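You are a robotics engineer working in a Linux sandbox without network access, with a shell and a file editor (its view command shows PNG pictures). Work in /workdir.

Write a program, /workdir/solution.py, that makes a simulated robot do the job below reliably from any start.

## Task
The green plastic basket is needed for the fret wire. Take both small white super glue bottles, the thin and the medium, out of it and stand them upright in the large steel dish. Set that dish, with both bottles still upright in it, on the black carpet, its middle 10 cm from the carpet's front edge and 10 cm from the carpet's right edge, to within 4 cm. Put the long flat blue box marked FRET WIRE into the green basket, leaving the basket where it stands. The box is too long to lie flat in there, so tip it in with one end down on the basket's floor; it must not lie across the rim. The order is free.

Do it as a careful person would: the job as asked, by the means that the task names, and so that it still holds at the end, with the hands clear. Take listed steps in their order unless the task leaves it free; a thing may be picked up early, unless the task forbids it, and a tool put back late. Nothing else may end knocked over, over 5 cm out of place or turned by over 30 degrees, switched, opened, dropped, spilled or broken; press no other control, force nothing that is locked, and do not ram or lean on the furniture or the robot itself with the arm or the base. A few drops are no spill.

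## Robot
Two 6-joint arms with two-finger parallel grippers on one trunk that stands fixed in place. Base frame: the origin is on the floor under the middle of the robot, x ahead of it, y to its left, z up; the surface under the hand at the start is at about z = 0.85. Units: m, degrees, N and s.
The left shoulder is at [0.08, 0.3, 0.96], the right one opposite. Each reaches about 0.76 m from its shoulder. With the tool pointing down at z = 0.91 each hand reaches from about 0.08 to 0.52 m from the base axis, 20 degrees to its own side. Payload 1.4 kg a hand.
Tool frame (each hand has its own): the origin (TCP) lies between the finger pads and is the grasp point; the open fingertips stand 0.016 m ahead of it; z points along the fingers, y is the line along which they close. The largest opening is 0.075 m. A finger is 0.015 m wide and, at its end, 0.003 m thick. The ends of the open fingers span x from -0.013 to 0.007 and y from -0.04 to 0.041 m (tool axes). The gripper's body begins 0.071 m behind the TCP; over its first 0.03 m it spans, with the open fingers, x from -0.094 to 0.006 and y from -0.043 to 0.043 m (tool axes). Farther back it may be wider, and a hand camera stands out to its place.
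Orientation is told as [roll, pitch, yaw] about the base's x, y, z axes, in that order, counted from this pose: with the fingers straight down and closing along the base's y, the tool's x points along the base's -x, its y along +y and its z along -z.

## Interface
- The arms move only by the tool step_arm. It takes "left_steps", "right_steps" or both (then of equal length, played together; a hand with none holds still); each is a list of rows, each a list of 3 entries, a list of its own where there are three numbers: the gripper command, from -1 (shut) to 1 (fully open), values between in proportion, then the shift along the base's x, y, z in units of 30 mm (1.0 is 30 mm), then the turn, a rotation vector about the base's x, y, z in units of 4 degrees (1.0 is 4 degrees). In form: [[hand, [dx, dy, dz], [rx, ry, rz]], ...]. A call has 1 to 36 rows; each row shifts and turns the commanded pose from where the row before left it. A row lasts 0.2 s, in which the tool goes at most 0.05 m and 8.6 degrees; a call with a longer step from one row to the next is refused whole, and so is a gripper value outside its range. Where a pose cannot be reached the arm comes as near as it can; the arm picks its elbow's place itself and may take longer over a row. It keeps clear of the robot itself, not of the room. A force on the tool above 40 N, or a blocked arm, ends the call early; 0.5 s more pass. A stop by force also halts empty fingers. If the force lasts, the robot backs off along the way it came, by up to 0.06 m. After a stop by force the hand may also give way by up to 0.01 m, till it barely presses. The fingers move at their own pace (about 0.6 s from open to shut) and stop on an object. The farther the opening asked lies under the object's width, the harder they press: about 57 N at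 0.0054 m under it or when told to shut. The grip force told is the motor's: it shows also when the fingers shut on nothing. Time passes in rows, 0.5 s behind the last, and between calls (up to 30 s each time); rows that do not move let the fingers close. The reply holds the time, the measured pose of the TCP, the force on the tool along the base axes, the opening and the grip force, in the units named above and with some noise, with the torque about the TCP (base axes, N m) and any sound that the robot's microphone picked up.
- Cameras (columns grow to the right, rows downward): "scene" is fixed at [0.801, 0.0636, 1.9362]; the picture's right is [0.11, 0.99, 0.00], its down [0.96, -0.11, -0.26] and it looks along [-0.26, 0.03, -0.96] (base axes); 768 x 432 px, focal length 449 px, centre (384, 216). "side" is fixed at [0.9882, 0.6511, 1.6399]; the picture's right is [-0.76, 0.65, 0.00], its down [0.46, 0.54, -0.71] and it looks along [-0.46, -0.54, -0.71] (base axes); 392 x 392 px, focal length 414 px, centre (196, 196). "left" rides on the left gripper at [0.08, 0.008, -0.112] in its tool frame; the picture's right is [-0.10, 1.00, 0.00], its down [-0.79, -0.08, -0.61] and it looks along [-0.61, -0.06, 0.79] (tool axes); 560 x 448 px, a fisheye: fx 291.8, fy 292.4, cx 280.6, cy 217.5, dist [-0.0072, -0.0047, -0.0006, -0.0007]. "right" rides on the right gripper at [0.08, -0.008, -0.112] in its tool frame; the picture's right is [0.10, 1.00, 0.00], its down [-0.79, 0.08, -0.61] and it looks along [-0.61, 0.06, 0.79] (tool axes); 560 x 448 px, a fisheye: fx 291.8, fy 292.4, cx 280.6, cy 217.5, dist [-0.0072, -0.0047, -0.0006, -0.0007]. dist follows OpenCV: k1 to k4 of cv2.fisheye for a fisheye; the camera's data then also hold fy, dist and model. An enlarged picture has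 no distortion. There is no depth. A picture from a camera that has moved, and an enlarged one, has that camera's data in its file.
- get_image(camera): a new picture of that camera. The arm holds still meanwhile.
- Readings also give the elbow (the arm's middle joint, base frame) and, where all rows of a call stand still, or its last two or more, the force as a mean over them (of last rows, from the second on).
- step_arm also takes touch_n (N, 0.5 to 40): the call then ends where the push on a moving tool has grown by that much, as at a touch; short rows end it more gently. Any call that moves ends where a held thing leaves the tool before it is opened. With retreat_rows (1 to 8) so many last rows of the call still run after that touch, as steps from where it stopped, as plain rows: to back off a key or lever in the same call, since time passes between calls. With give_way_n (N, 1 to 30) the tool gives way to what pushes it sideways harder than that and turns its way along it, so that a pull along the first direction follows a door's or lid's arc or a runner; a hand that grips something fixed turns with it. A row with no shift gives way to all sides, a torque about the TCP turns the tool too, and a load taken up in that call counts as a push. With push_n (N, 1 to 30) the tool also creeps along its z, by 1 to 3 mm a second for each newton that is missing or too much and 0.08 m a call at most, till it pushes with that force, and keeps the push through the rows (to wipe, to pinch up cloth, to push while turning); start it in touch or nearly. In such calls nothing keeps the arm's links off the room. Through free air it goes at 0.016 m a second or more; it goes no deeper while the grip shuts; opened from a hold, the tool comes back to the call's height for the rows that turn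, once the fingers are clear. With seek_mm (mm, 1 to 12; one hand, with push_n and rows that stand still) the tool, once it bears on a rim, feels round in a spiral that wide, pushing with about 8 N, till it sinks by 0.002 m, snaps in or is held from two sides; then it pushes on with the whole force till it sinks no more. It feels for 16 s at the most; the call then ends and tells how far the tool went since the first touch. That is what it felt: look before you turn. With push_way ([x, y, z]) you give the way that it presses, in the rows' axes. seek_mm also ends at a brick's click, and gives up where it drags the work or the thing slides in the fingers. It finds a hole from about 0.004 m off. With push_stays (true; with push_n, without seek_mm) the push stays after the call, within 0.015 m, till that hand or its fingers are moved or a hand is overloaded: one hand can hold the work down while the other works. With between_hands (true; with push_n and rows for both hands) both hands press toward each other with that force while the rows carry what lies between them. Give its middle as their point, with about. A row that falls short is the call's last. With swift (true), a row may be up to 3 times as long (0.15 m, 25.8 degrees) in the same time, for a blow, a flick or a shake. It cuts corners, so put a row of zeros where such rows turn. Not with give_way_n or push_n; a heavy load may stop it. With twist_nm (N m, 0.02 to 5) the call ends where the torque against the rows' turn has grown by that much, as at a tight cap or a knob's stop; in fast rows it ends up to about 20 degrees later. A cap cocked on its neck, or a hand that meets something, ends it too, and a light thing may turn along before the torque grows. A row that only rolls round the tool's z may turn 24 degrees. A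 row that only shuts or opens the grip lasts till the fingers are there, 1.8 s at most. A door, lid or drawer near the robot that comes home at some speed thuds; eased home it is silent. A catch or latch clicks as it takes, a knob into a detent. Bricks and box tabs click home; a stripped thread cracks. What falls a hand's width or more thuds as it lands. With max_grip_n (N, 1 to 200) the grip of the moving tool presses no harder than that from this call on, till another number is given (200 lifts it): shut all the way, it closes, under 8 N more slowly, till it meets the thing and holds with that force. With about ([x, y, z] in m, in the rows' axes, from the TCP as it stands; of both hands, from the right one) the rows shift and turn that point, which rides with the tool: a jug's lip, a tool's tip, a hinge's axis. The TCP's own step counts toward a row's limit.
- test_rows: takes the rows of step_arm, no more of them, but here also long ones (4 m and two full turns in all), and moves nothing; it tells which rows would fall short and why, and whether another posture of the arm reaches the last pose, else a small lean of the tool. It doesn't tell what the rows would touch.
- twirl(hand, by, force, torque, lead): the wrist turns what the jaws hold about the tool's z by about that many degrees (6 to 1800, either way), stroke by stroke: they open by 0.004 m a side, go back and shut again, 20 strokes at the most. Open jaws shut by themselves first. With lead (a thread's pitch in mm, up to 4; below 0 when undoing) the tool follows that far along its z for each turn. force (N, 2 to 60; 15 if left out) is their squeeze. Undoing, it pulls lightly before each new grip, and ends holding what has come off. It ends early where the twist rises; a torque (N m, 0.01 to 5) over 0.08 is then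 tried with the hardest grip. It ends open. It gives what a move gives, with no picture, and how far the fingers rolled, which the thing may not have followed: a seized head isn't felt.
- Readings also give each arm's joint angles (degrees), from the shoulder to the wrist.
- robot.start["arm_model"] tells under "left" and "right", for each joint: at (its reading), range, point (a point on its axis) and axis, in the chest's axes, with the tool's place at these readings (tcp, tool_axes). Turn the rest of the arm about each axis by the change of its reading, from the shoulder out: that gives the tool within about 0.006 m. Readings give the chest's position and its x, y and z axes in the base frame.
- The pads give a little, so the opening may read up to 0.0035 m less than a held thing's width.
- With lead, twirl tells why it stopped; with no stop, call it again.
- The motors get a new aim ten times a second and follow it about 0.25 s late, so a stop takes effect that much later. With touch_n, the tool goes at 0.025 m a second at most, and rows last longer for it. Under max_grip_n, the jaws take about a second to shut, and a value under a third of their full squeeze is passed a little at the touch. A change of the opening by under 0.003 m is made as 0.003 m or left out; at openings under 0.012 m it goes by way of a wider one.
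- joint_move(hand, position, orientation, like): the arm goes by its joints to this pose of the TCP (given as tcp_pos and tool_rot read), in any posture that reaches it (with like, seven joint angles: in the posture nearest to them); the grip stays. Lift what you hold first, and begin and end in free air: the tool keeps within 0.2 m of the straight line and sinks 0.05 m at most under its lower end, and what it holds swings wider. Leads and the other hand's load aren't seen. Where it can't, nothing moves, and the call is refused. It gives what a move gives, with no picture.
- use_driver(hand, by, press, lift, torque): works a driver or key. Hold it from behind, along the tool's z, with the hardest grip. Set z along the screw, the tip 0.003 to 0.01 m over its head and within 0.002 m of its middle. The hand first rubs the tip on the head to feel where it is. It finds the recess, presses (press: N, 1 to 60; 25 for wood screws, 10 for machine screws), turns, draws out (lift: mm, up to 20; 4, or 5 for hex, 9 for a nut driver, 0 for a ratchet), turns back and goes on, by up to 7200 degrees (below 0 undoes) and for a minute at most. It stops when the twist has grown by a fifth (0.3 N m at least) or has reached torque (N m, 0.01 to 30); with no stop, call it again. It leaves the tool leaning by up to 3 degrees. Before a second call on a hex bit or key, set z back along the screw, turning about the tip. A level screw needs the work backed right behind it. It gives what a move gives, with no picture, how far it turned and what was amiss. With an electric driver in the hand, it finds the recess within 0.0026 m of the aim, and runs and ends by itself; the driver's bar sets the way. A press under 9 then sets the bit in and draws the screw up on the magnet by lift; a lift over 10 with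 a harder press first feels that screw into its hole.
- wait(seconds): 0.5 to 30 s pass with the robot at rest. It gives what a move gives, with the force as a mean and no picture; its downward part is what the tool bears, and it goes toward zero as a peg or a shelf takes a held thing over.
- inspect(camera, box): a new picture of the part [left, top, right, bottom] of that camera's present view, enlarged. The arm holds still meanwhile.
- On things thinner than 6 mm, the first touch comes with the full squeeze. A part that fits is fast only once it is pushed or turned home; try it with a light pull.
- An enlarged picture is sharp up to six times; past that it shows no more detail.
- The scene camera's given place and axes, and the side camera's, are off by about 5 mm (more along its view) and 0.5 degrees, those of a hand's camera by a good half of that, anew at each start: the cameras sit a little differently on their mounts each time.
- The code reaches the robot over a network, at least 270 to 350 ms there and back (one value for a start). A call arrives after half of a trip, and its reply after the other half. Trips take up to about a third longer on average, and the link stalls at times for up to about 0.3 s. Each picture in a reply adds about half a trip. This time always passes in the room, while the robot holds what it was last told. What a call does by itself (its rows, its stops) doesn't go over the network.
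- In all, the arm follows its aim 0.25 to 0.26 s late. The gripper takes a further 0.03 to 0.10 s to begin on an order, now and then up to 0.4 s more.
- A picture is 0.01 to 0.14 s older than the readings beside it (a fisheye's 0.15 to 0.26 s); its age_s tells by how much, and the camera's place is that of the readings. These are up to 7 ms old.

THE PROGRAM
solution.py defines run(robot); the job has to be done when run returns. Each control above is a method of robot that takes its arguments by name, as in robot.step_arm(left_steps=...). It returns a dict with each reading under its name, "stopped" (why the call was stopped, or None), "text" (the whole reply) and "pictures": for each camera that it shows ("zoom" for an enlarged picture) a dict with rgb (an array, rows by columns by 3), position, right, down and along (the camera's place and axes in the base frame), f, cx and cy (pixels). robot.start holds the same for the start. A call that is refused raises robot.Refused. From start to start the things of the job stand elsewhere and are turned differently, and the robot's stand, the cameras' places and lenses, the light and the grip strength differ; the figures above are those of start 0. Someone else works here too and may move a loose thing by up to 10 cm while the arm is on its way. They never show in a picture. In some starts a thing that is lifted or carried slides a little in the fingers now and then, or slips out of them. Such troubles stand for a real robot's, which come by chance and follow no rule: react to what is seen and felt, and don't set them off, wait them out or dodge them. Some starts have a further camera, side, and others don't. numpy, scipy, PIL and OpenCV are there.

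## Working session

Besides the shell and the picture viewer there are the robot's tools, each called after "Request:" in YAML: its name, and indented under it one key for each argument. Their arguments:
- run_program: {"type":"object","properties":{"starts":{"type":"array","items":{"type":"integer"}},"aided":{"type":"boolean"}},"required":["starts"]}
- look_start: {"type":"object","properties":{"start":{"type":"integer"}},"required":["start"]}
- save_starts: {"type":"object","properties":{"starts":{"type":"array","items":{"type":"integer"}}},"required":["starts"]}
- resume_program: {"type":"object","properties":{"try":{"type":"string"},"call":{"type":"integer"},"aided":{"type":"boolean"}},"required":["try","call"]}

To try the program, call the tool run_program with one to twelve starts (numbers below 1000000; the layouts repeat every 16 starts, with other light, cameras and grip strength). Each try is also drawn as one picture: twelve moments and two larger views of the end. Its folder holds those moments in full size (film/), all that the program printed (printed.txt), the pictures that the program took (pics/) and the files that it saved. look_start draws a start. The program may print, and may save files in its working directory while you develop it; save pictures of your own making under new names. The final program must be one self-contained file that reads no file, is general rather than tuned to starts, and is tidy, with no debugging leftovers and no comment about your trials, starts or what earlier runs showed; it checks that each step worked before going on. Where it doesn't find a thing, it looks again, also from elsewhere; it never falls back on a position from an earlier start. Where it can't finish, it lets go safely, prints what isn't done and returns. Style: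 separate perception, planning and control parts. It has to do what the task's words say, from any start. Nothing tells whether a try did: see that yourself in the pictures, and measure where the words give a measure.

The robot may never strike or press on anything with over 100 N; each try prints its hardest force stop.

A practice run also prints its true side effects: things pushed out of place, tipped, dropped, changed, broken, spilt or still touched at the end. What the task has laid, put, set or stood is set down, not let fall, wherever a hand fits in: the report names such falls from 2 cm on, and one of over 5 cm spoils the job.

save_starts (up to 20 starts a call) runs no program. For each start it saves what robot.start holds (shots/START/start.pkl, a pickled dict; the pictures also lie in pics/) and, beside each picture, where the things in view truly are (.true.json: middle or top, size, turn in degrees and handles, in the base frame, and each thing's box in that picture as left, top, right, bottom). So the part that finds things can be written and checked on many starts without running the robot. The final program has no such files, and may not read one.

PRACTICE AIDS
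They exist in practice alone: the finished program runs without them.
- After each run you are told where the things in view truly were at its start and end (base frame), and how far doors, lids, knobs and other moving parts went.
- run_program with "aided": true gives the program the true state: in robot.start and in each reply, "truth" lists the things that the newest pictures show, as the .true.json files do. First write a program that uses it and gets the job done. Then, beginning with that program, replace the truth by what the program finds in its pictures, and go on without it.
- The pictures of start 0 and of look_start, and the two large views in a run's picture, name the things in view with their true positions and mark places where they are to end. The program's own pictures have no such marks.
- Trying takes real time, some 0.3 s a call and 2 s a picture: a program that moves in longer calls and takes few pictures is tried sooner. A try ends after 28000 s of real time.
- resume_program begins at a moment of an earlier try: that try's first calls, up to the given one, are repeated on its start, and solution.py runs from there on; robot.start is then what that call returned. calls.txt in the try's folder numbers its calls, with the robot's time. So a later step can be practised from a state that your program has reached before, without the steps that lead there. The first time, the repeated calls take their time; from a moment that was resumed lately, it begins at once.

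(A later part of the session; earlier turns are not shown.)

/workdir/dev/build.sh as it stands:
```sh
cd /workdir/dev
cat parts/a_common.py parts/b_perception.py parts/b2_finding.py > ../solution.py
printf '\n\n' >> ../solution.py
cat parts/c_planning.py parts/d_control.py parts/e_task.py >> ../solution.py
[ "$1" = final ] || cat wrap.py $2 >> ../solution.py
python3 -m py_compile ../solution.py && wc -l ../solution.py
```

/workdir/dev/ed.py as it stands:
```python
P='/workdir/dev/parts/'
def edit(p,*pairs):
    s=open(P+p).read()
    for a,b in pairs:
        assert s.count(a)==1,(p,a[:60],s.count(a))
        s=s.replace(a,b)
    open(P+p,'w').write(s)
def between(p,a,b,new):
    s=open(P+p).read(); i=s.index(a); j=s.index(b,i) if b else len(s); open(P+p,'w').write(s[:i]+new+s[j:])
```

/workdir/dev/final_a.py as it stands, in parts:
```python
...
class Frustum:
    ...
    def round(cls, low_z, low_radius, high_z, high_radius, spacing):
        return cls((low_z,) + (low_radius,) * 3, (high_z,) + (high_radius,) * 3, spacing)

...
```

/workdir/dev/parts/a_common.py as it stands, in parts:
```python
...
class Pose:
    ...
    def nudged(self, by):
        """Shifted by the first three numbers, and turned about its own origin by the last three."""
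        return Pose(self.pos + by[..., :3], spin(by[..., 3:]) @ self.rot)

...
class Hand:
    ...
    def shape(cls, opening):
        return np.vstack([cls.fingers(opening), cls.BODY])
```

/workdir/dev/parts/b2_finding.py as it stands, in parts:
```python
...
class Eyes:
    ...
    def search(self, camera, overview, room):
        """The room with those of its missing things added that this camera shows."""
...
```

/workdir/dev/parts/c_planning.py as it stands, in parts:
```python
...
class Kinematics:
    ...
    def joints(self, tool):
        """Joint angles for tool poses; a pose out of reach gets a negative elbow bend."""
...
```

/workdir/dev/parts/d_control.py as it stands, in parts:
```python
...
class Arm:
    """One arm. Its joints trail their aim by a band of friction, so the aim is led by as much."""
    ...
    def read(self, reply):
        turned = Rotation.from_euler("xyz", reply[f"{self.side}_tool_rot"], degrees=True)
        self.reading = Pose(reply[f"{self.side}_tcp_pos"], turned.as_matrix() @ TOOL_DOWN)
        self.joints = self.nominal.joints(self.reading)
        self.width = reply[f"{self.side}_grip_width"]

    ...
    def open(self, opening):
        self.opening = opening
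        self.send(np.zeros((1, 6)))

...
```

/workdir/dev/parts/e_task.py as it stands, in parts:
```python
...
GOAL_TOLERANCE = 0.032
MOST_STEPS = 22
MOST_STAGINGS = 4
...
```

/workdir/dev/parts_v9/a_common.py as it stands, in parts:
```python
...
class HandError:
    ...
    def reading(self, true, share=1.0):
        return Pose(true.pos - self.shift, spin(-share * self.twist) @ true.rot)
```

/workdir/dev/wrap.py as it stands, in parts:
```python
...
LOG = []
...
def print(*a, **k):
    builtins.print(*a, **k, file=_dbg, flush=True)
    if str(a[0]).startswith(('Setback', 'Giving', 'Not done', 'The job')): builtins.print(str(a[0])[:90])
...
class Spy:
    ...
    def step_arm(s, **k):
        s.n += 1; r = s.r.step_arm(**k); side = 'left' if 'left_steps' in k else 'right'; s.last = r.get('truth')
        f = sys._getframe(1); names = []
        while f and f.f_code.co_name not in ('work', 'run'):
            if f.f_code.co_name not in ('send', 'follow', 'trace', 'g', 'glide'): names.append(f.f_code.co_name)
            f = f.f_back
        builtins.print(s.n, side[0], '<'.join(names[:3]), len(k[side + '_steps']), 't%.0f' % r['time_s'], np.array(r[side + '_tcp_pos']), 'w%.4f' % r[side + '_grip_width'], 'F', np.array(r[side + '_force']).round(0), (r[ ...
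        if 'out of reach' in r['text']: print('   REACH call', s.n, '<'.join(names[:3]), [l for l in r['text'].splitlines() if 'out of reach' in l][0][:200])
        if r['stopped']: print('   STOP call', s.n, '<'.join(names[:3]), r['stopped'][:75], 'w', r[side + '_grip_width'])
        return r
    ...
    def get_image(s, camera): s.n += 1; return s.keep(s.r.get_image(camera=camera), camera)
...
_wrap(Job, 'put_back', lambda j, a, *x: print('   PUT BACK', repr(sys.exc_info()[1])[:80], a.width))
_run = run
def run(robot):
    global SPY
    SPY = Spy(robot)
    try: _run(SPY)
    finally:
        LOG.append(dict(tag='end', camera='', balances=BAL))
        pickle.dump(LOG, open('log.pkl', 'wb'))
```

```bash
cd /workdir && cat > dev/t21.py <<'E'
# dish carries: width at shut, along the carry, and the height at which it was borne
import glob,re,sys
for d in sorted(sum([glob.glob('/workdir/runs/'+p) for p in sys.argv[1:]],[])):
    try: S=open(d+'/steps.txt').read().splitlines(); D=open(d+'/debug.txt').read()
    except: continue
    plans=[]
    for blk in D.split('PLAN ')[1:]:
        if blk.startswith('dish') and 'width' in blk:
            m=re.search(r'borne at (\S+)',blk); t=re.search(r'tilt (\d+)',blk)
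            before=D[:D.index(blk)].split('SURVEY')[-1].split('\n')[0]
            dx=re.search(r'dis\[\s*(\S+)\s+(\S+)\s*\]',before); n=0
            for b in re.findall(r'bot\[\s*(\S+)\s+(\S+)\s*\]',before):
                n+= dx and (float(b[0])-float(dx[1]))**2+(float(b[1])-float(dx[2]))**2<.07**2
            after=re.search(r'SURVEY.*',blk)
            plans.append((blk.split()[1][0],t[1],n,m and round(float(m[1])*1000),re.findall(r'bot\[[^\]]*\](t\d+)',after[0]) if after else '', 'SLIP' if 'left the tool' in blk else ''))
    k=0
    for i,l in enumerate(S):
        if ' shut<' in l and i+1<len(S) and 'carry_dish' in S[i+1]:
            ws=[]; j=i
            while j<len(S) and (j==i or 'carry_dish' in S[j]): ws.append(float(re.search(r' w(\S+)',S[j])[1])*1000); j+=1
            p=plans[k] if k<len(plans) else None; k+=1
            if p and p[2]: print(d[14:],*p,' '.join('%.1f'%w for w in ws))
E
python3 dev/t21.py '02[3-9]*' '03*'
```

```text
023_start109 r 53 2 12 []  5.3 5.3 5.3 5.3 5.3 5.3 5.3 5.3 5.3 5.3
023_start113 r 28 2 4 []  4.9 4.9 4.9 4.9 4.9 4.9 4.9 4.9 4.9 4.9
023_start113 l 40 2 1 []  4.2 4.2 4.2 4.2 4.2 4.2 4.2 4.2 4.2 4.2
023_start127 l 44 2 2 []  2.7 2.7 2.7 2.7 2.7 2.7 2.7 2.7 2.7 2.7
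023_start141 r 53 2 4 []  5.5 5.5 5.5 5.5 5.5 5.5 5.5 5.5 5.5 5.5
027_start134 l 28 2 -2 []  4.3 4.7 4.7 4.7 4.7 4.7 4.7 4.7 4.7 4.7
027_start137 l 36 2 -7 []  4.0 4.0 4.0 4.0 4.0 4.0 4.0 4.0 4.0 4.0
027_start138 r 25 2 -2 []  2.5 2.5 2.5 2.5 2.5 2.5 2.5 2.5 2.5 2.5
027_start138 l 36 2 -2 []  5.0 5.0 5.0 5.0 5.0 5.0 5.0 5.0 5.0 5.0
027_start140 r 36 2 2 []  4.6 4.6 4.6 4.6 4.6 4.6 4.6 4.6 4.6 4.6
027_start140 l 48 2 5 []  4.8 5.1 5.1 5.1 5.1 5.1 5.1 5.1 5.1 5.1
027_start213 l 25 2 -3 []  4.7 4.7 4.7 4.7 5.0 5.0 5.0 5.0 5.0 5.0
027_start214 l 28 2 -2 []  2.6 2.6 2.6 2.6 2.6 2.6 2.6 2.6 2.6 2.6
028_start100 l 25 2 -3 []  2.6 2.6 2.6 2.6 2.6 2.6 2.6 2.6 2.6 2.6
028_start107 l 28 2 -2 []  3.8 3.8 3.8 3.8 3.8 3.8 3.8 3.8 3.8 3.8
028_start109 r 53 2 12 []  5.3 5.3 5.3 5.3 5.3 5.3 5.3 5.3 5.3 5.3
028_start137 l 36 2 -8 []  3.6 3.6 3.6 3.6 3.6 3.2 3.2 3.2 3.2 3.2
028_start5 l 25 2 -2 []  5.0 5.0 5.0 5.0 5.0 5.0 5.0 5.0 5.0 5.0
028_start97 r 36 2 4 []  2.9 2.9 2.9 2.9 2.9 2.9 2.9 2.9 2.9 2.9
028_start97 l 53 2 2 []  4.7 4.7 4.7 4.7 4.7 4.7 4.7 3.2 3.2 3.2
029_start107 l 28 2 -7 []  4.6 4.5 4.5 4.5 4.5 4.5 4.5 4.5 4.5 4.5
029_start137 l 36 2 -7 []  4.0 4.0 4.0 4.0 4.0 4.0 4.0 4.0 4.0 4.0
029_start97 r 36 2 4 []  3.2 3.2 3.2 3.2 3.2 3.2 3.2 3.2 3.2 3.2
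029_start97 l 48 2 None [] SLIP 3.2 3.2 2.5 2.5 2.5 2.5 0.0
029_start97 l 40 2 0 []  2.9 2.9 2.9 2.9 2.9 2.9 2.9 2.9 2.9 2.9
030_start216 l 36 2 -3 []  2.9 2.9 2.9 2.9 2.9 2.9 2.9 2.9 2.9 2.6
030_start217 l 36 2 -7 []  4.7 4.7 4.7 4.7 4.7 4.7 4.7 4.7 4.7 4.7
030_start218 r 25 2 0 []  2.5 2.5 2.5 2.5 2.5 2.5 2.5 2.5 2.5 2.5
030_start218 l 32 2 -3 []  4.3 4.3 4.3 4.3 4.3 4.3 4.3 4.3 4.3 4.3
030_start219 l 28 2 -4 []  4.5 4.5 4.5 4.5 4.5 4.5 4.5 4.5 4.5 4.5
030_start220 r 32 2 8 []  4.8 5.0 5.0 5.0 5.0 4.5 4.5 4.5 4.5 4.5
030_start220 l 53 2 None [] SLIP 4.6 4.7 4.5 4.2 4.3 4.3 4.3 0.0
030_start220 l 44 2 5 []  3.0 2.5 2.5 2.5 2.5 2.5 2.5 2.5 2.5 2.5
030_start221 r 53 2 7 []  5.1 5.1 5.1 5.1 5.1 4.7 4.7 4.7 4.7 4.7
030_start222 l 40 2 2 []  2.5 2.5 2.5 2.5 2.5 2.5 2.5 2.5 2.5 2.5
030_start223 r 36 2 -1 []  2.5 2.5 2.5 2.5 2.5 2.5 2.5 2.5 2.5 2.5
030_start223 l 40 2 -2 []  4.7 4.7 4.7 4.7 4.7 4.7 4.7 4.7 4.7 4.7
031_start224 l 40 2 14 ['t75', 't83']  4.8 5.2 5.2 5.2 5.2 4.4 4.4 4.4 3.3 2.2
031_start224 l 48 2 0 ['t86', 't67']  5.6 5.6 5.6 5.6 5.6 5.2 4.8 4.8 4.8 4.8
031_start224 l 25 2 -4 ['t90', 't90']  5.2 5.2 5.2 5.2 5.2 5.2 5.2 5.2 5.2 5.2
031_start224 l 25 1 -1 ['t69', 't90']  3.7 3.7 4.1 4.1 4.1 4.1 4.1 4.1 4.1 4.1
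031_start224 l 44 2 3 []  5.2 5.2 5.2 5.2 5.2 5.2 5.2 5.2 5.2 5.2
031_start225 l 40 2 1 []  2.8 2.8 2.8 2.8 2.8 2.8 2.8 2.8 2.8 2.8
031_start226 l 48 2 0 []  2.8 2.8 2.8 2.8 2.8 2.8 2.8 2.8 2.8 2.8
031_start227 l 28 2 -4 []  2.6 2.6 2.6 2.6 2.6 2.6 2.6 2.6 2.6 2.6
031_start228 l 25 2 -4 []  2.7 2.7 2.7 2.7 2.7 2.7 2.5 2.5 2.5 2.5
031_start229 l 25 2 -4 []  5.0 5.0 5.0 5.0 5.0 5.0 5.0 5.0 5.0 5.0
031_start230 l 36 2 14 ['t62', 't76']  2.8 2.8 2.8 2.8 2.8 2.8 2.6 2.4 2.4 2.6
031_start230 l 36 2 0 ['t63', 't76']  2.6 2.6 2.6 2.6 2.6 2.6 2.6 2.6 2.6 2.6
031_start230 l 25 2 -2 ['t66', 't78']  4.8 4.8 4.8 4.8 4.8 4.8 4.8 4.8 4.8 3.8
031_start230 l 25 2 -5 ['t81', 't80']  3.2 3.4 3.4 3.4 3.4 3.4 3.2 3.2 3.2 3.2
031_start230 l 28 2 2 []  2.8 2.8 2.8 2.8 2.8 2.8 2.8 2.8 2.6 2.6
031_start231 r 44 2 5 []  2.9 2.9 2.9 2.9 2.9 2.9 2.9 2.9 2.9 2.9
```

```bash
cd /workdir && ls runs/031_start224/film runs/031_start230/film; python3 - <<'E'
import cv2,glob,numpy as np
a=sorted(glob.glob('/workdir/runs/031_start224/film/*')); b=sorted(glob.glob('/workdir/runs/031_start230/film/*'))
im=cv2.imread(a[4]); print(im.shape)
h,w=im.shape[:2]
def crop(f): 
    im=cv2.imread(f); return cv2.resize(im[int(.15*h):int(.85*h),int(.25*w):int(.65*w)],None,fx=1.6*640/w*1.5,fy=1.6*640/w*1.5,interpolation=cv2.INTER_CUBIC)
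cv2.imwrite('/workdir/pics/v.png',np.hstack([crop(a[4]),crop(b[4])]))
E
```

```text
runs/031_start224/film:
00_0s.png
01_76s.png
02_119s.png
03_189s.png
04_288s.png
05_428s.png
06_677s.png
07_818s.png
08_953s.png
09_1116s.png
10_1312s.png
11_1421s.png

runs/031_start230/film:
00_0s.png
01_61s.png
02_130s.png
03_200s.png
04_287s.png
05_370s.png
06_513s.png
07_689s.png
08_844s.png
09_1004s.png
10_1149s.png
11_1246s.png
(400, 640, 3)
```

View /workdir/pics/v.png

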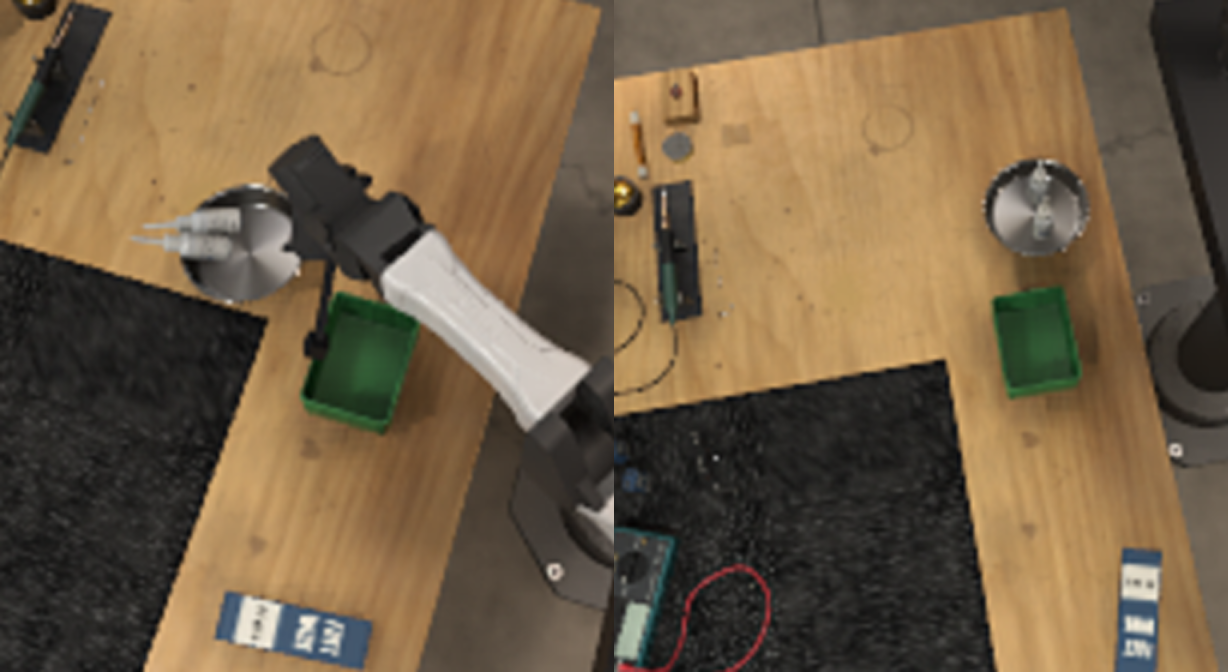

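```bash
cd /workdir && cat > dev/t22.py <<'E'
# true tilt and height of the dish along the carries of aided runs
import glob,re,sys
for d in sorted(sum([glob.glob('/workdir/runs/'+p) for p in sys.argv[1:]],[])):
    try: S=open(d+'/steps.txt').read().splitlines()
    except: continue
    for i,l in enumerate(S):
        if ' shut<' in l and i+1<len(S) and 'carry_dish' in S[i+1]:
            out=[]; j=i
            while j<len(S) and (j==i or 'carry_dish' in S[j]):
                m=re.search(r'stee \[(\S+) (\S+) (\S+)\] y(\S+) t(\S+)',S[j])
                if m: out.append('%.1f/%s/%.0f'%(float(re.search(r' w(\S+)',S[j])[1])*1000,m[5],(float(m[3])-.871)*1000))
                j+=1
            if out: print(d[14:],l.split()[1],' '.join(out))
E
python3 dev/t22.py '02[3-9]*'; grep carry_dish runs/029_start97/steps.txt | sed -n 12,16p | cut -c1-400
```

```text
023_start109 r 5.3/2/1 5.3/3/3 5.3/1/13 5.3/0/18 5.3/1/20 5.3/1/22 5.3/1/22 5.3/1/24 5.3/1/24 5.3/1/22
023_start109 r 5.3/3/2 5.3/4/3 5.3/2/13 5.3/1/21 5.3/1/25 5.3/2/23 5.3/2/24 5.3/2/22 5.3/2/21 5.3/3/8
023_start113 r 4.9/3/2 4.9/3/2 4.9/4/3 4.9/2/12 4.9/2/15 4.9/1/15 4.9/1/15 4.9/1/16 4.9/1/14 4.9/1/14
023_start113 l 4.2/4/3 4.2/0/0 4.2/1/9 4.2/0/10 4.2/2/25 4.2/1/22 4.2/1/27 4.2/2/32 4.2/3/30 4.2/3/33
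023_start127 r 3.4/0/0 3.4/3/2 3.4/4/3 3.4/3/10 3.4/2/15 3.4/1/13 3.4/1/29 3.4/1/64 3.4/0/100 3.4/1/89
023_start127 l 2.7/2/1 2.7/3/2 2.7/4/4 2.7/2/13 2.7/1/18 2.7/0/21 2.7/0/20 2.7/0/23 2.7/0/24 2.7/0/23
023_start141 r 3.1/2/1 3.1/3/4 3.1/1/14 3.1/1/20 3.1/1/21 3.1/1/24 3.1/1/23 3.1/1/25 3.1/1/25 3.1/1/25
023_start141 r 5.5/2/1 5.5/4/3 5.5/3/11 5.5/1/18 5.5/1/21 5.5/0/22 5.5/0/22 5.5/1/22 5.5/1/20 5.5/1/18
027_start134 r 4.3/1/1 4.3/2/6 4.3/1/15 4.3/0/18 4.3/1/20 4.3/1/23 4.3/1/21 4.3/1/24 4.3/1/22 4.3/1/21
027_start134 l 4.3/2/2 4.7/3/3 4.7/2/15 4.7/0/25 4.7/1/25 4.7/1/24 4.7/2/30 4.7/1/12 4.7/2/26 4.7/2/20
027_start137 l 4.0/4/3 4.0/3/3 4.0/2/9 4.0/2/22 4.0/2/19 4.0/4/28 4.0/4/29 4.0/5/32 4.0/5/29 4.0/5/35
027_start138 r 2.5/1/0 2.5/3/7 2.5/2/11 2.5/1/17 2.5/1/22 2.5/0/21 2.5/1/20 2.5/1/17 2.5/1/18 2.5/2/17
027_start138 l 5.0/3/2 5.0/5/3 5.0/5/3 5.0/3/15 5.0/3/21 5.0/4/12 5.0/3/19 5.0/3/26 5.0/2/36 5.0/3/32
027_start140 r 4.6/1/1 4.6/4/3 4.6/3/8 4.6/2/13 4.6/1/16 4.6/0/17 4.6/0/15 4.6/1/15 4.6/1/14 4.6/1/15
027_start140 l 4.8/1/1 5.1/4/3 5.1/4/6 5.1/4/7 5.1/3/8 5.1/3/2 5.1/2/11 5.1/1/17 5.1/2/18 5.1/1/27
027_start213 l 4.7/2/2 4.7/4/3 4.7/1/16 4.7/1/22 5.0/1/25 5.0/1/24 5.0/1/24 5.0/1/26 5.0/2/29 5.0/3/30
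027_start214 r 4.6/2/2 4.6/2/8 4.6/1/16 4.6/0/21 4.6/1/23 4.6/2/25 4.6/1/25 4.6/1/24 4.6/2/26 4.6/1/24
027_start214 l 2.6/2/1 2.6/3/2 2.6/3/12 2.6/1/18 2.6/0/24 2.6/0/24 2.6/0/24 2.6/1/21 2.6/1/23 2.6/2/33
028_start100 r 3.0/1/1 3.0/3/6 3.0/1/16 3.0/0/18 3.0/0/20 3.0/1/25 2.6/2/24 2.6/1/16 2.6/1/17 2.6/1/19
028_start100 l 2.6/1/1 2.6/4/11 2.6/2/15 2.6/2/17 2.6/1/22 2.6/0/29 2.6/0/27 2.6/1/28 2.6/1/25 2.6/2/28
028_start107 l 3.8/1/1 3.8/3/2 3.8/2/7 3.8/0/21 3.8/1/17 3.8/1/18 3.8/1/24 3.8/2/30 3.8/2/33 3.8/3/31
028_start109 r 2.8/1/1 2.8/3/6 2.8/2/14 2.8/1/16 2.8/1/17 2.8/0/20 2.8/0/21 2.8/0/19 2.8/0/20 2.8/0/19
028_start109 r 5.3/3/2 5.3/3/2 5.3/1/11 5.3/1/19 5.3/1/23 5.3/2/25 5.3/2/23 5.3/2/21 5.3/2/20 5.3/3/18
028_start137 l 3.6/4/3 3.6/3/6 3.6/2/20 3.6/2/26 3.6/2/16 3.2/3/23 3.2/4/28 3.2/4/30 3.2/5/27 3.2/5/34
028_start5 l 5.0/2/1 5.0/3/3 5.0/3/13 5.0/2/17 5.0/1/20 5.0/0/21 5.0/1/23 5.0/1/24 5.0/1/25 5.0/2/27
028_start97 r 2.9/2/1 2.9/3/2 2.9/3/3 2.9/2/9 2.9/1/15 2.9/0/16 2.9/0/16 2.9/0/13 2.9/0/16 2.9/0/14
028_start97 l 4.7/1/1 4.7/3/2 4.7/3/12 4.7/2/16 4.7/2/9 4.7/1/12 4.7/1/18 3.2/3/19 3.2/4/29 3.2/4/28
029_start107 l 4.6/2/1 4.5/4/3 4.5/2/12 4.5/1/14 4.5/1/18 4.5/1/30 4.5/2/31 4.5/2/33 4.5/3/42 4.5/3/39
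029_start137 l 4.0/3/2 4.0/4/10 4.0/3/18 4.0/2/23 4.0/2/27 4.0/3/17 4.0/4/24 4.0/4/26 4.0/4/28 4.0/5/34
029_start97 r 3.2/3/2 3.2/4/3 3.2/3/6 3.2/2/11 3.2/2/13 3.2/0/16 3.2/0/16 3.2/0/15 3.2/0/15 3.2/0/14
029_start97 l 3.2/3/2 3.2/3/3 2.5/2/6 2.5/1/5 2.5/1/17 2.5/0/0 0.0/0/0
029_start97 l 2.9/1/1 2.9/4/4 2.9/3/6 2.9/1/17 2.9/2/11 2.9/1/11 2.9/1/17 2.9/0/23 2.9/1/33 2.9/1/25
120 l settle<carry_dish<move 4 t286 [0.669 0.066 0.905] w0.0025 F [ 9. -4. -2.]  # thin [0.648 0.0 0.898] y156 t1 | medi [0.697 -0.025 0.897] y-150 t1 | stee [0.673 -0.003 0.876] y-25 t1 | fret [0.467 0.331 0.857] y121 t0 | used [0.502 -0.038 0.885] y-90 t0
121 l settle<carry_dish<move 4 t288 [0.673 0.063 0.915] w0.0025 F [-7.  3. -4.]  # thin [0.652 -0.002 0.909] y156 t1 | medi [0.702 -0.027 0.91] y-149 t1 | stee [0.678 -0.005 0.888] y-24 t1 | fret [0.467 0.331 0.857] y121 t0 | used [0.502 -0.038 0.885] y-90 t0
122 l carry<carry_dish<move 6 t290 [0.679 0.1   0.899] w0.0025 F [-0. -0. -5.]  # thin [0.658 0.03 0.893] y157 t0 | medi [0.708 0.006 0.893] y-148 t0 | stee [0.684 0.028 0.871] y-23 t0 | fret [0.467 0.331 0.857] y121 t0 | used [0.502 -0.038 0.885] y-90 t0
123 l carry<carry_dish<move 7 t293 [0.703 0.134 0.954] w0.0000 F [ 1. -0. -1.] stopped in row 7 (left hand): the held thing left the tool; the comman # thin [0.66 0.04 0.893] y156 t0 | medi [0.709 0.013 0.893] y-150 t0 | stee [0.685 0.035 0.871] y-25 t0 | fret [0.467 0.331 0.857] y121 t0 | used [0.502 -0.038 0.885] y-90 t0
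141 l settle<carry_dish<move 7 t337 [0.602 0.028 0.898] w0.0029 F [-8.  3. -5.]  # thin [0.643 0.042 0.899] y154 t4 | medi [0.688 0.01 0.895] y-152 t4 | stee [0.667 0.037 0.875] y-27 t4 | fret [0.467 0.331 0.857] y121 t0 | used [0.502 -0.038 0.885] y-90 t0
```

```bash
cd /workdir && ls runs/031_start224; sed -n 108,121p runs/031_start224/calls.txt | cut -c1-260; ls dev
```

```text
calls.txt
debug.txt
film
film.png
log.pkl
pics
printed.txt
solution.py
steps.txt
108 263.9 s get_image
109 266.2 s step_arm
110 268.6 s step_arm
111 271.4 s step_arm
112 273.7 s step_arm
113 275.8 s step_arm
114 277.8 s step_arm
115 279.3 s step_arm
116 282.4 s step_arm
117 285.5 s step_arm
118 288.4 s step_arm
119 291.5 s step_arm
120 294.8 s step_arm
121 296.3 s step_arm
aided_task.py
ak.py
base.py
build.sh
build_aided.sh
cam.py
e1.py
e2.py
e3.py
e4.py
e5.py
ed.py
err.pkl
final_a.py
kin.py
lab.py
m16.py
mc.py
moves.py
p1.py
p2.py
p3.py
p4.py
p5.py
p6.py
parts
parts_v10
parts_v9
q1.py
q2.py
q3.py
q4.py
q5.py
q6.py
r44.pkl
summ.py
t1.py
t10.py
t11.py
t12.py
t13.py
t14.py
t15.py
t16.py
t17.py
t18.py
t19.py
t2.py
t20.py
t21.py
t22.py
t3.py
t4.py
t5.py
t6.py
t7.py
t8.py
t9.py
v1.py
v2.py
v3.py
v4.py
v5.py
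v6.py
v7.py
wrap.py
x_drop.py
x_h.py
x_reach.py
x_rim.py
x_shut.py
x_slip.py
x_swing.py
```

```bash
cd /workdir && cp solution.py dev/sol_030.py && cat > solution.py <<'E'
import cv2
def run(robot):
    for cam in ('scene','left'):
        r=robot.get_image(camera=cam)
        for t in r.get('truth') or []:
            if 'centre' in t and any(n in t['name'] for n in ('glue bottle','steel')): print(t['name'][:6],t['centre'],t['yaw'],t['tilt'])
    print(r.get('left_tcp_pos'), robot.start.get('left_tool_rot'), robot.start.get('left_tcp_pos'))
E
```

```text
(no output)
```

Request:
resume_program:
  try: "031_start224"
  call: 116
  aided: true

```text
start 224: the program ran to its end; ended at 284 s after 2 calls; force stops 0; side effects: glue tipped; glue tipped; parts dish is still touched; picture: runs/032_start224/film.png
truly, at the start (base frame, m): thin super glue bottle middle [0.502, 0.14, 0.883], turned -90.0 degrees; parts dish top [0.523, -0.156, 0.864], turned 4.0 degrees; medium super glue bottle middle [0.502, 0.08, 0.883], turned -90.0 degrees; steel parts dish middle [0.523, -0.156, 0.871], turned 4.0 degrees; black bench carpet top [0.79, 0.3, 0.856], turned -90.0 degrees; fret wire box middle [0.486, 0.401, 0.857], turned 96.0 degrees; used battery box middle [0.502, 0.11, 0.885], turned -90.0 degrees; glue nozzle cap middle [0.502, 0.14, 0.94], turned -90.0 degrees; glue nozzle cap middle [0.502, 0.08, 0.938], turned -90.0 degrees
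truly, at the end (base frame, m): thin super glue bottle middle [0.578, -0.051, 0.897], turned -77.0 degrees; parts dish top [0.534, -0.072, 0.873], turned -10.0 degrees; medium super glue bottle middle [0.58, -0.091, 0.891], turned -103.0 degrees; steel parts dish middle [0.535, -0.073, 0.88], turned -10.0 degrees; black bench carpet top [0.79, 0.3, 0.856], turned -90.0 degrees; fret wire box middle [0.486, 0.401, 0.857], turned 96.0 degrees; used battery box middle [0.502, 0.11, 0.885], turned -90.0 degrees; glue nozzle cap middle [0.625, -0.064, 0.91], turned -103.0 degrees; glue nozzle cap middle [0.622, -0.031, 0.927], turned -77.0 degrees
thin s [0.578, -0.051, 0.897] -77.0 57
medium [0.58, -0.091, 0.891] -103.0 70
steel  [0.535, -0.073, 0.88] -10.0 7
thin s [0.578, -0.051, 0.897] -77.0 57
medium [0.58, -0.091, 0.891] -103.0 70
steel  [0.535, -0.073, 0.88] -10.0 7
None [22.2, -34.3, -80.9] [0.4679, -0.0973, 0.9158]
```

```bash
cd /workdir && cp dev/sol_030.py solution.py; for f in x_drop x_h x_slip x_swing; do echo "## $f"; cat dev/$f.py; done; ls runs | awk -F_ '{print $1}' | uniq -c | tr '\n' ' '
```

```text
## x_drop

def run(robot):
    global SPY
    SPY = Spy(robot)
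    st = pickle.load(open('/workdir/shots/5/start.pkl', 'rb'))
    builtins.print(sorted(robot.start.keys()))
    SPY.start = {**st, **robot.start, 'pictures': st['pictures']}
    job = Job(SPY); job.survey(); thing, plan = job.choose(); arm = job.arms[plan.side]
    job.take(arm, thing, plan); base = arm.tool; k = 0
    def tr(tag): builtins.print(tag, ' '.join('%s %s t%s' % (t['name'][:4], t['centre'], t['tilt']) for t in SPY.last if 'centre' in t and any(n in t['name'] for n in ('glue bottle', 'steel'))))
    for h in (.008, .008, .012, .012, .016, .016, .02, .02, .024, .024, .028, .028, .035, .035):
        k += 1
        try:
            arm.settle(base.shifted(h * UP), .025); tr('up %.0f' % (h * 1000))
            way = vec(.03 * (1 if k % 2 else -1), 0)
            rows = np.zeros((6, 6)); rows[:, :3] = way / 5; rows[5] = 0
            steps = (rows / Arm.ROW_UNITS).tolist()
            r = SPY.step_arm(**{arm.side + '_steps': [[-1 if i < 2 else -0.55, s[:3], s[3:]] for i, s in enumerate(steps)]}); arm.read(r); arm.aim = arm.joints + arm.lead; arm.opening = .017
            tr('   dropped'); base = base.shifted(way)
            if max(t['tilt'] for t in SPY.last if 'glue bottle' in t['name']) > 30: break
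            arm.open(.03); arm.settle(base); arm.shut(40)
        except Setback as e: builtins.print(e); break
## x_h

# imitate slips: open the fingers in mid-carry.  PLAN: list of kinds to drop, in order of their first chance
_step = Spy.step_arm
def _slipping(s, **k):
    side = 'left' if 'left_steps' in k else 'right'; rows = k[side + '_steps']
    if not hasattr(s, 'rng'):
        s.rng = np.random.default_rng(int(abs(s.start['left_force'][0] * 7919 + s.start['right_tcp_pos'][2] * 1e6 + s.start['left_tcp_pos'][1] * 1e7))); s.pending = list(KINDS(s.rng)); s.wait = None
    f = sys._getframe(1); names = {}
    while f: names[f.f_code.co_name] = f; f = f.f_back
    kind = None
    if 'move' in names and rows[0][0] == -1 and len(rows) > 3 and not {'take', 'lower_onto', 'put_back', 'holds'} & set(names):
        v = names['move'].f_locals; kind = v['thing'].NAME
        if kind == 'dish': kind = 'loaded' if len(v['riding']) > 1 else 'empty'
        if kind in ('loaded', 'empty') and 'carry' not in names: kind = None
    if kind in s.pending:
        if s.wait is None: s.wait = s.rng.integers(2, {'bottle': 32, 'box': 45, 'loaded': 34, 'empty': 34}[kind])
        if s.wait < len(rows):
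            cut = s.wait; s.wait = None; s.pending.remove(kind)
            loose = 2 * {'bottle': .04, 'box': .062, 'loaded': .02, 'empty': .02}[kind] / .075 - 1
            k[side + '_steps'] = rows[:cut] + [[loose, r[1], r[2]] for r in rows[cut:cut + 2]] + [[loose, [0, 0, 0], [0, 0, 0]]][:36 - cut - 2]
            r = dict(_step(s, **k)); r['stopped'] = 'stopped (imitated): the held thing left the tool'; print('   STOP imitated slip of', kind, 'call', s.n)
            return r
        s.wait -= len(rows)
    return _step(s, **k)
Spy.step_arm = _slipping
KINDS = lambda rng: ['bottle', 'box', 'empty']
## x_slip

# imitate slips: open the fingers in mid-carry.  PLAN: list of kinds to drop, in order of their first chance
_step = Spy.step_arm
def _slipping(s, **k):
    side = 'left' if 'left_steps' in k else 'right'; rows = k[side + '_steps']
    if not hasattr(s, 'rng'):
        s.rng = np.random.default_rng(int(abs(s.start['left_force'][0] * 7919 + s.start['right_tcp_pos'][2] * 1e6 + s.start['left_tcp_pos'][1] * 1e7))); s.pending = list(KINDS(s.rng)); s.wait = None
    f = sys._getframe(1); names = {}
    while f: names[f.f_code.co_name] = f; f = f.f_back
    kind = None
    if 'move' in names and rows[0][0] == -1 and len(rows) > 3 and not {'take', 'lower_onto', 'put_back', 'holds'} & set(names):
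        v = names['move'].f_locals; kind = v['thing'].NAME
        if kind == 'dish': kind = 'loaded' if len(v['riding']) > 1 else 'empty'
        if kind in ('loaded', 'empty') and 'carry' not in names: kind = None
    if kind in s.pending:
        if s.wait is None: s.wait = s.rng.integers(2, {'bottle': 32, 'box': 45, 'loaded': 34, 'empty': 34}[kind])
        if s.wait < len(rows):
            cut = s.wait; s.wait = None; s.pending.remove(kind)
            loose = 2 * {'bottle': .04, 'box': .062, 'loaded': .02, 'empty': .02}[kind] / .075 - 1
            k[side + '_steps'] = rows[:cut] + [[loose, r[1], r[2]] for r in rows[cut:cut + 2]] + [[loose, [0, 0, 0], [0, 0, 0]]][:36 - cut - 2]
            r = dict(_step(s, **k)); r['stopped'] = 'stopped (imitated): the held thing left the tool'; print('   STOP imitated slip of', kind, 'call', s.n)
            return r
        s.wait -= len(rows)
    return _step(s, **k)
Spy.step_arm = _slipping
## x_swing

def run(robot):
    global SPY
    SPY = Spy(robot)
    st = pickle.load(open('/workdir/shots/13/start.pkl', 'rb'))
    SPY.start = {**st, **robot.start, 'pictures': st['pictures']}
    arm = Arm(SPY, 'right', Calibration()); arm.opening = 0.; arm.lead = np.array([1, 1, -1, 0, 0, 0]) * arm.FRICTION_BAND
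    arm.aim = arm.joints + arm.lead
    a = arm.tool.shifted(0.02 * UP); arm.settle(a)
    b = Pose([0.6498, 0.0564, 0.945], Rotation.from_euler('xyz', [-33.4, -50.3, 94.6], degrees=True).as_matrix() @ TOOL_DOWN)
    def dish(r): return [t['centre'] for t in r['truth'] if t['name'] == 'steel parts dish'][0]
    step = robot.step_arm
    def spy(**k):
        r = step(**k); show(r); return r
    def show(r): builtins.print('bend %.0f' % (r['right_joint angles'][3] - 12.5), 'z %.0f' % (1000 * r['right_tcp_pos'][2]), 'diff', (1000 * (np.array(r['right_tcp_pos']) - dish(r))).round(), np.round(r['right_force']), r['stopped'] or '')
    robot.step_arm = spy
    for s in np.arange(0.2, 1.01, 0.1):
        arm.glide(a.nudged(s * a.nudge_to(b)), speed=0.05)
    for s in np.arange(0.9, 0.3, -0.2):
        arm.glide(a.nudged(s * a.nudge_to(b)), speed=0.05)
    builtins.print('at once'); arm.glide(a); arm.settle(a); arm.glide(b)
      1 002       1 003       1 004       2 005       4 006       6 007       3 008      12 009       2 010       3 011       1 012       3 013       6 014       8 015       1 016       6 017       1 018       1 019       1 020       1 021       1 022       4 023       8 024       1 025       1 026       6 027       6 028       3 029       8 030       8 031       1 032 
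```

```bash
cd /workdir && cat runs/016_start5/printed.txt | cut -c1-200 | head -40; cat runs/016_start5/calls.txt | head -3; ls runs/016_start5
```

```text
slow5 off +7 dish 3mm y-3 t1 w0.0037 2mm/-2 1mm/-1
staged off -7 dish 5mm y-7 t3 w0.0040 5mm/-4 17mm/-76
slow2 off +7 dish 1mm y+0 t1 w0.0032 1mm/+0 1mm/+0
now off -7 dish 9mm y-9 t2 w0.0050 2mm/+2 3mm/-14
slow5 off -7 dish 11mm y-12 t3 w0.0025 3mm/-7 26mm/-154
staged off +7 dish 1mm y-2 t1 w0.0025 1mm/+0 1mm/-1
slow2 off -7 dish 7mm y-7 t2 w0.0047 1mm/+0 4mm/+0
now off +7 dish 1mm y+0 t1 w0.0047 1mm/+0 1mm/-1
slow5 off +7 dish 4mm y+2 t1 w0.0043 1mm/+0 1mm/+1
staged off -7 dish 9mm y-10 t3 w0.0045 2mm/+0 4mm/-1
slow2 off +7 dish 1mm y-1 t1 w0.0050 1mm/+0 1mm/+0
now off -7 dish 7mm y-8 t2 w0.0025 2mm/-7 6mm/-37
slow5 off -7 dish 8mm y-9 t5 w0.0047 17mm/+63 44mm/+178
1 2.1 s step_arm
2 4.3 s step_arm
3 9.0 s step_arm
calls.txt
debug.txt
film
film.png
pics
printed.txt
solution.py
steps.txt
```

```bash
cd /workdir && grep -l dropped runs/*/printed.txt; for f in $(grep -l dropped runs/*/printed.txt); do cut -c1-170 $f | head -30; done
```

```text
runs/012_start5/printed.txt
['3.76 times; it has an f, cx and cy of its own', 'arm_model', 'chest axes', 'chest position', 'left_elbow', 'left_force', 'left_ft_torque', 'left_grasp_force', 'left_gri
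up 8 thin [0.463, 0.024, 0.896] t2 medi [0.463, -0.037, 0.893] t2 stee [0.464, -0.006, 0.872] t2
   dropped thin [0.482, 0.024, 0.895] t3 medi [0.483, -0.038, 0.895] t3 stee [0.484, -0.008, 0.873] t3
up 8 thin [0.489, 0.026, 0.895] t2 medi [0.488, -0.035, 0.893] t2 stee [0.493, -0.004, 0.872] t2
   dropped thin [0.488, 0.027, 0.893] t0 medi [0.487, -0.034, 0.893] t0 stee [0.493, -0.004, 0.871] t0
up 12 thin [0.464, 0.028, 0.894] t0 medi [0.463, -0.033, 0.893] t0 stee [0.468, -0.003, 0.871] t0
   dropped thin [0.471, 0.028, 0.893] t0 medi [0.468, -0.032, 0.893] t0 stee [0.474, -0.002, 0.871] t0
up 12 thin [0.494, 0.019, 0.902] t1 medi [0.486, -0.038, 0.901] t1 stee [0.495, -0.008, 0.879] t1
   dropped thin [0.488, 0.021, 0.893] t0 medi [0.483, -0.037, 0.893] t0 stee [0.49, -0.007, 0.871] t0
up 16 thin [0.464, 0.025, 0.895] t2 medi [0.461, -0.033, 0.893] t2 stee [0.466, -0.002, 0.872] t2
   dropped thin [0.479, 0.026, 0.895] t2 medi [0.477, -0.031, 0.894] t2 stee [0.48, -0.001, 0.872] t2
up 16 thin [0.498, 0.022, 0.902] t3 medi [0.487, -0.035, 0.898] t3 stee [0.496, -0.005, 0.878] t3
   dropped thin [0.513, 0.029, 0.888] t66 medi [0.484, -0.023, 0.893] t0 stee [0.49, -0.003, 0.871] t0
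```

```bash
cd /workdir && cat > dev/t23.py <<'E'
# rise of the TCP reading / true rise of the dish along loaded carries of aided runs
import glob,re,sys
for d in sorted(sum([glob.glob('/workdir/runs/'+p) for p in sys.argv[1:]],[])):
    try: S=open(d+'/steps.txt').read().splitlines()
    except: continue
    for i,l in enumerate(S):
        if ' shut<' in l and i+1<len(S) and 'carry_dish' in S[i+1]:
            out=[]; j=i; z0=None
            while j<len(S) and (j==i or 'carry_dish' in S[j]):
                m=re.search(r'stee \[(\S+) (\S+) (\S+)\] y(\S+) t(\S+)',S[j]); p=[float(v) for v in re.search(r't\d+ \[(.*?)\]',S[j])[1].split()]
                if z0 is None: z0=p[2]; p0=p
                out.append(('|' if 'carry<carry' in S[j] and 'carry<carry' not in S[j-1] else '')+'%.0f'%((p[2]-z0)*1000)+('/%.0f'%((float(m[3])-.871)*1000) if m else ''))
                j+=1
            side=l.split()[1]; r=((p0[0]-.08)**2+(p0[1]-(.3 if side=='l' else -.3))**2)**.5
            print(d[14:],side,'r%.2f'%r,' '.join(out))
E
python3 dev/t23.py '02[7-9]*'; python3 dev/t23.py '030*' '031*' | awk '$3>"r0.55"'
```

```text
027_start134 r r0.35 0/1 10/6 17/15 19/18 21/20 |23/23 22/21 24/24 23/22 22/21
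027_start134 l r0.44 0/2 11/3 20/15 27/25 27/25 |26/24 31/30 16/12 25/26 21/20
027_start137 l r0.57 0/3 8/3 13/9 24/22 21/19 |27/28 27/29 30/32 27/29 32/35
027_start138 r r0.41 0/0 11/7 16/11 20/17 25/22 |23/21 23/20 22/17 24/18 25/17
027_start138 l r0.60 0/2 8/3 8/3 18/15 23/21 |15/12 21/19 26/26 34/36 30/32
027_start140 r r0.42 0/1 6/3 11/8 15/13 18/16 |18/17 17/15 18/15 18/14 19/15
027_start140 l r0.64 0/1 6/3 9/6 10/7 12/8 |7/2 14/11 20/17 20/18 27/27
027_start213 l r0.43 0/2 8/3 19/16 25/22 26/25 |25/24 25/24 27/26 29/29 28/30
027_start214 r r0.35 0/2 11/8 18/16 23/21 24/23 |26/25 25/25 25/24 26/26 25/24
027_start214 l r0.45 0/1 10/2 19/12 23/18 26/24 |26/24 26/24 22/21 24/23 33/33
028_start100 r r0.36 0/1 11/6 18/16 20/18 21/20 |25/25 28/24 23/16 23/17 25/19
028_start100 l r0.48 0/1 15/11 19/15 20/17 24/22 |29/29 27/27 28/28 25/25 30/28
028_start107 l r0.56 0/1 7/2 13/7 24/21 21/17 |20/18 24/24 28/30 30/33 28/31
028_start109 r r0.36 0/1 10/6 17/14 19/16 20/17 |22/20 22/21 21/19 22/20 22/19
028_start109 r r0.39 0/2 8/2 14/11 22/19 25/23 |25/25 24/23 23/21 23/20 23/18
028_start137 l r0.57 0/3 10/6 23/20 28/26 18/16 |23/23 27/28 29/30 26/27 31/34
028_start5 l r0.44 0/1 8/3 18/13 22/17 24/20 |24/21 26/23 26/24 27/25 28/27
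028_start97 r r0.45 0/1 5/2 7/3 13/9 18/15 |19/16 19/16 18/13 21/16 22/14
028_start97 l r0.65 0/1 5/2 15/12 20/16 13/9 |16/12 22/18 27/19 36/29 33/28
029_start107 l r0.56 0/1 8/3 16/12 17/14 20/18 |30/30 29/31 29/33 36/42 34/39
029_start137 l r0.57 0/2 15/10 21/18 25/23 28/27 |19/17 24/24 26/26 27/28 31/34
029_start97 r r0.44 0/2 5/3 9/6 15/11 17/13 |21/16 21/16 21/15 21/15 23/14
029_start97 l r0.64 0/2 4/3 16/6 16/5 26/17 |10/0 65/0
029_start97 l r0.60 0/1 9/4 11/6 21/17 15/11 |15/11 20/17 25/23 34/33 27/25
030_start217 l r0.56 0 16 20 22 26 |20 22 32 23 31
030_start218 l r0.59 0 7 13 19 18 |23 27 26 32 35
030_start219 l r0.56 0 7 13 14 21 |27 23 24 30 30
030_start220 l r0.64 0 5 16 14 16 |16 18 57
030_start220 l r0.59 0 13 15 18 24 |17 18 25 26 28
030_start223 l r0.60 0 6 18 14 21 |20 31 32 29 34
031_start224 l r0.62 0 5 7 6 11 |9 19 24 24 26
031_start230 l r0.56 0 5 6 8 14 |5 17 21 24 25
```

```bash
cd /workdir && python3 - <<'E'
import sys; sys.path.insert(0,'dev')
from ed import *
edit('e_task.py',('MOST_STEPS = 22','MOST_STEPS = 30'))
s=open('dev/wrap.py').read()
s=s.replace("_run = run\n","""CMD = []; _cmd = {}
_send = Arm.send
def _send2(arm, steps, **k):
    c = _cmd.get(arm.side, arm.reading); before = arm.nominal.joints(c)
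    for row in steps: c = c.nudged(row)
    _cmd[arm.side] = c
    try: _send(arm, steps, **k)
    except Setback:
        _cmd[arm.side] = arm.reading; CMD.append(None); raise
    CMD.append(dict(n=SPY.n, side=arm.side, cmd=arm.nominal.joints(c), before=before, joints=arm.joints, lead=arm.lead, width=arm.width, opening=arm.opening, pos=np.array(arm.reading.pos), cpos=np.array(c.pos)))
Arm.send = _send2
_run = run
""").replace("        LOG.append(dict(tag='end'","        pickle.dump(CMD, open('cmd.pkl', 'wb'))\n        LOG.append(dict(tag='end'")
s=s.replace("if f.f_code.co_name not in ('send',","if f.f_code.co_name not in ('send', '_send2',")
open('dev/wrap.py','w').write(s)
E
sh dev/build.sh
```

```text
2154 ../solution.py
```

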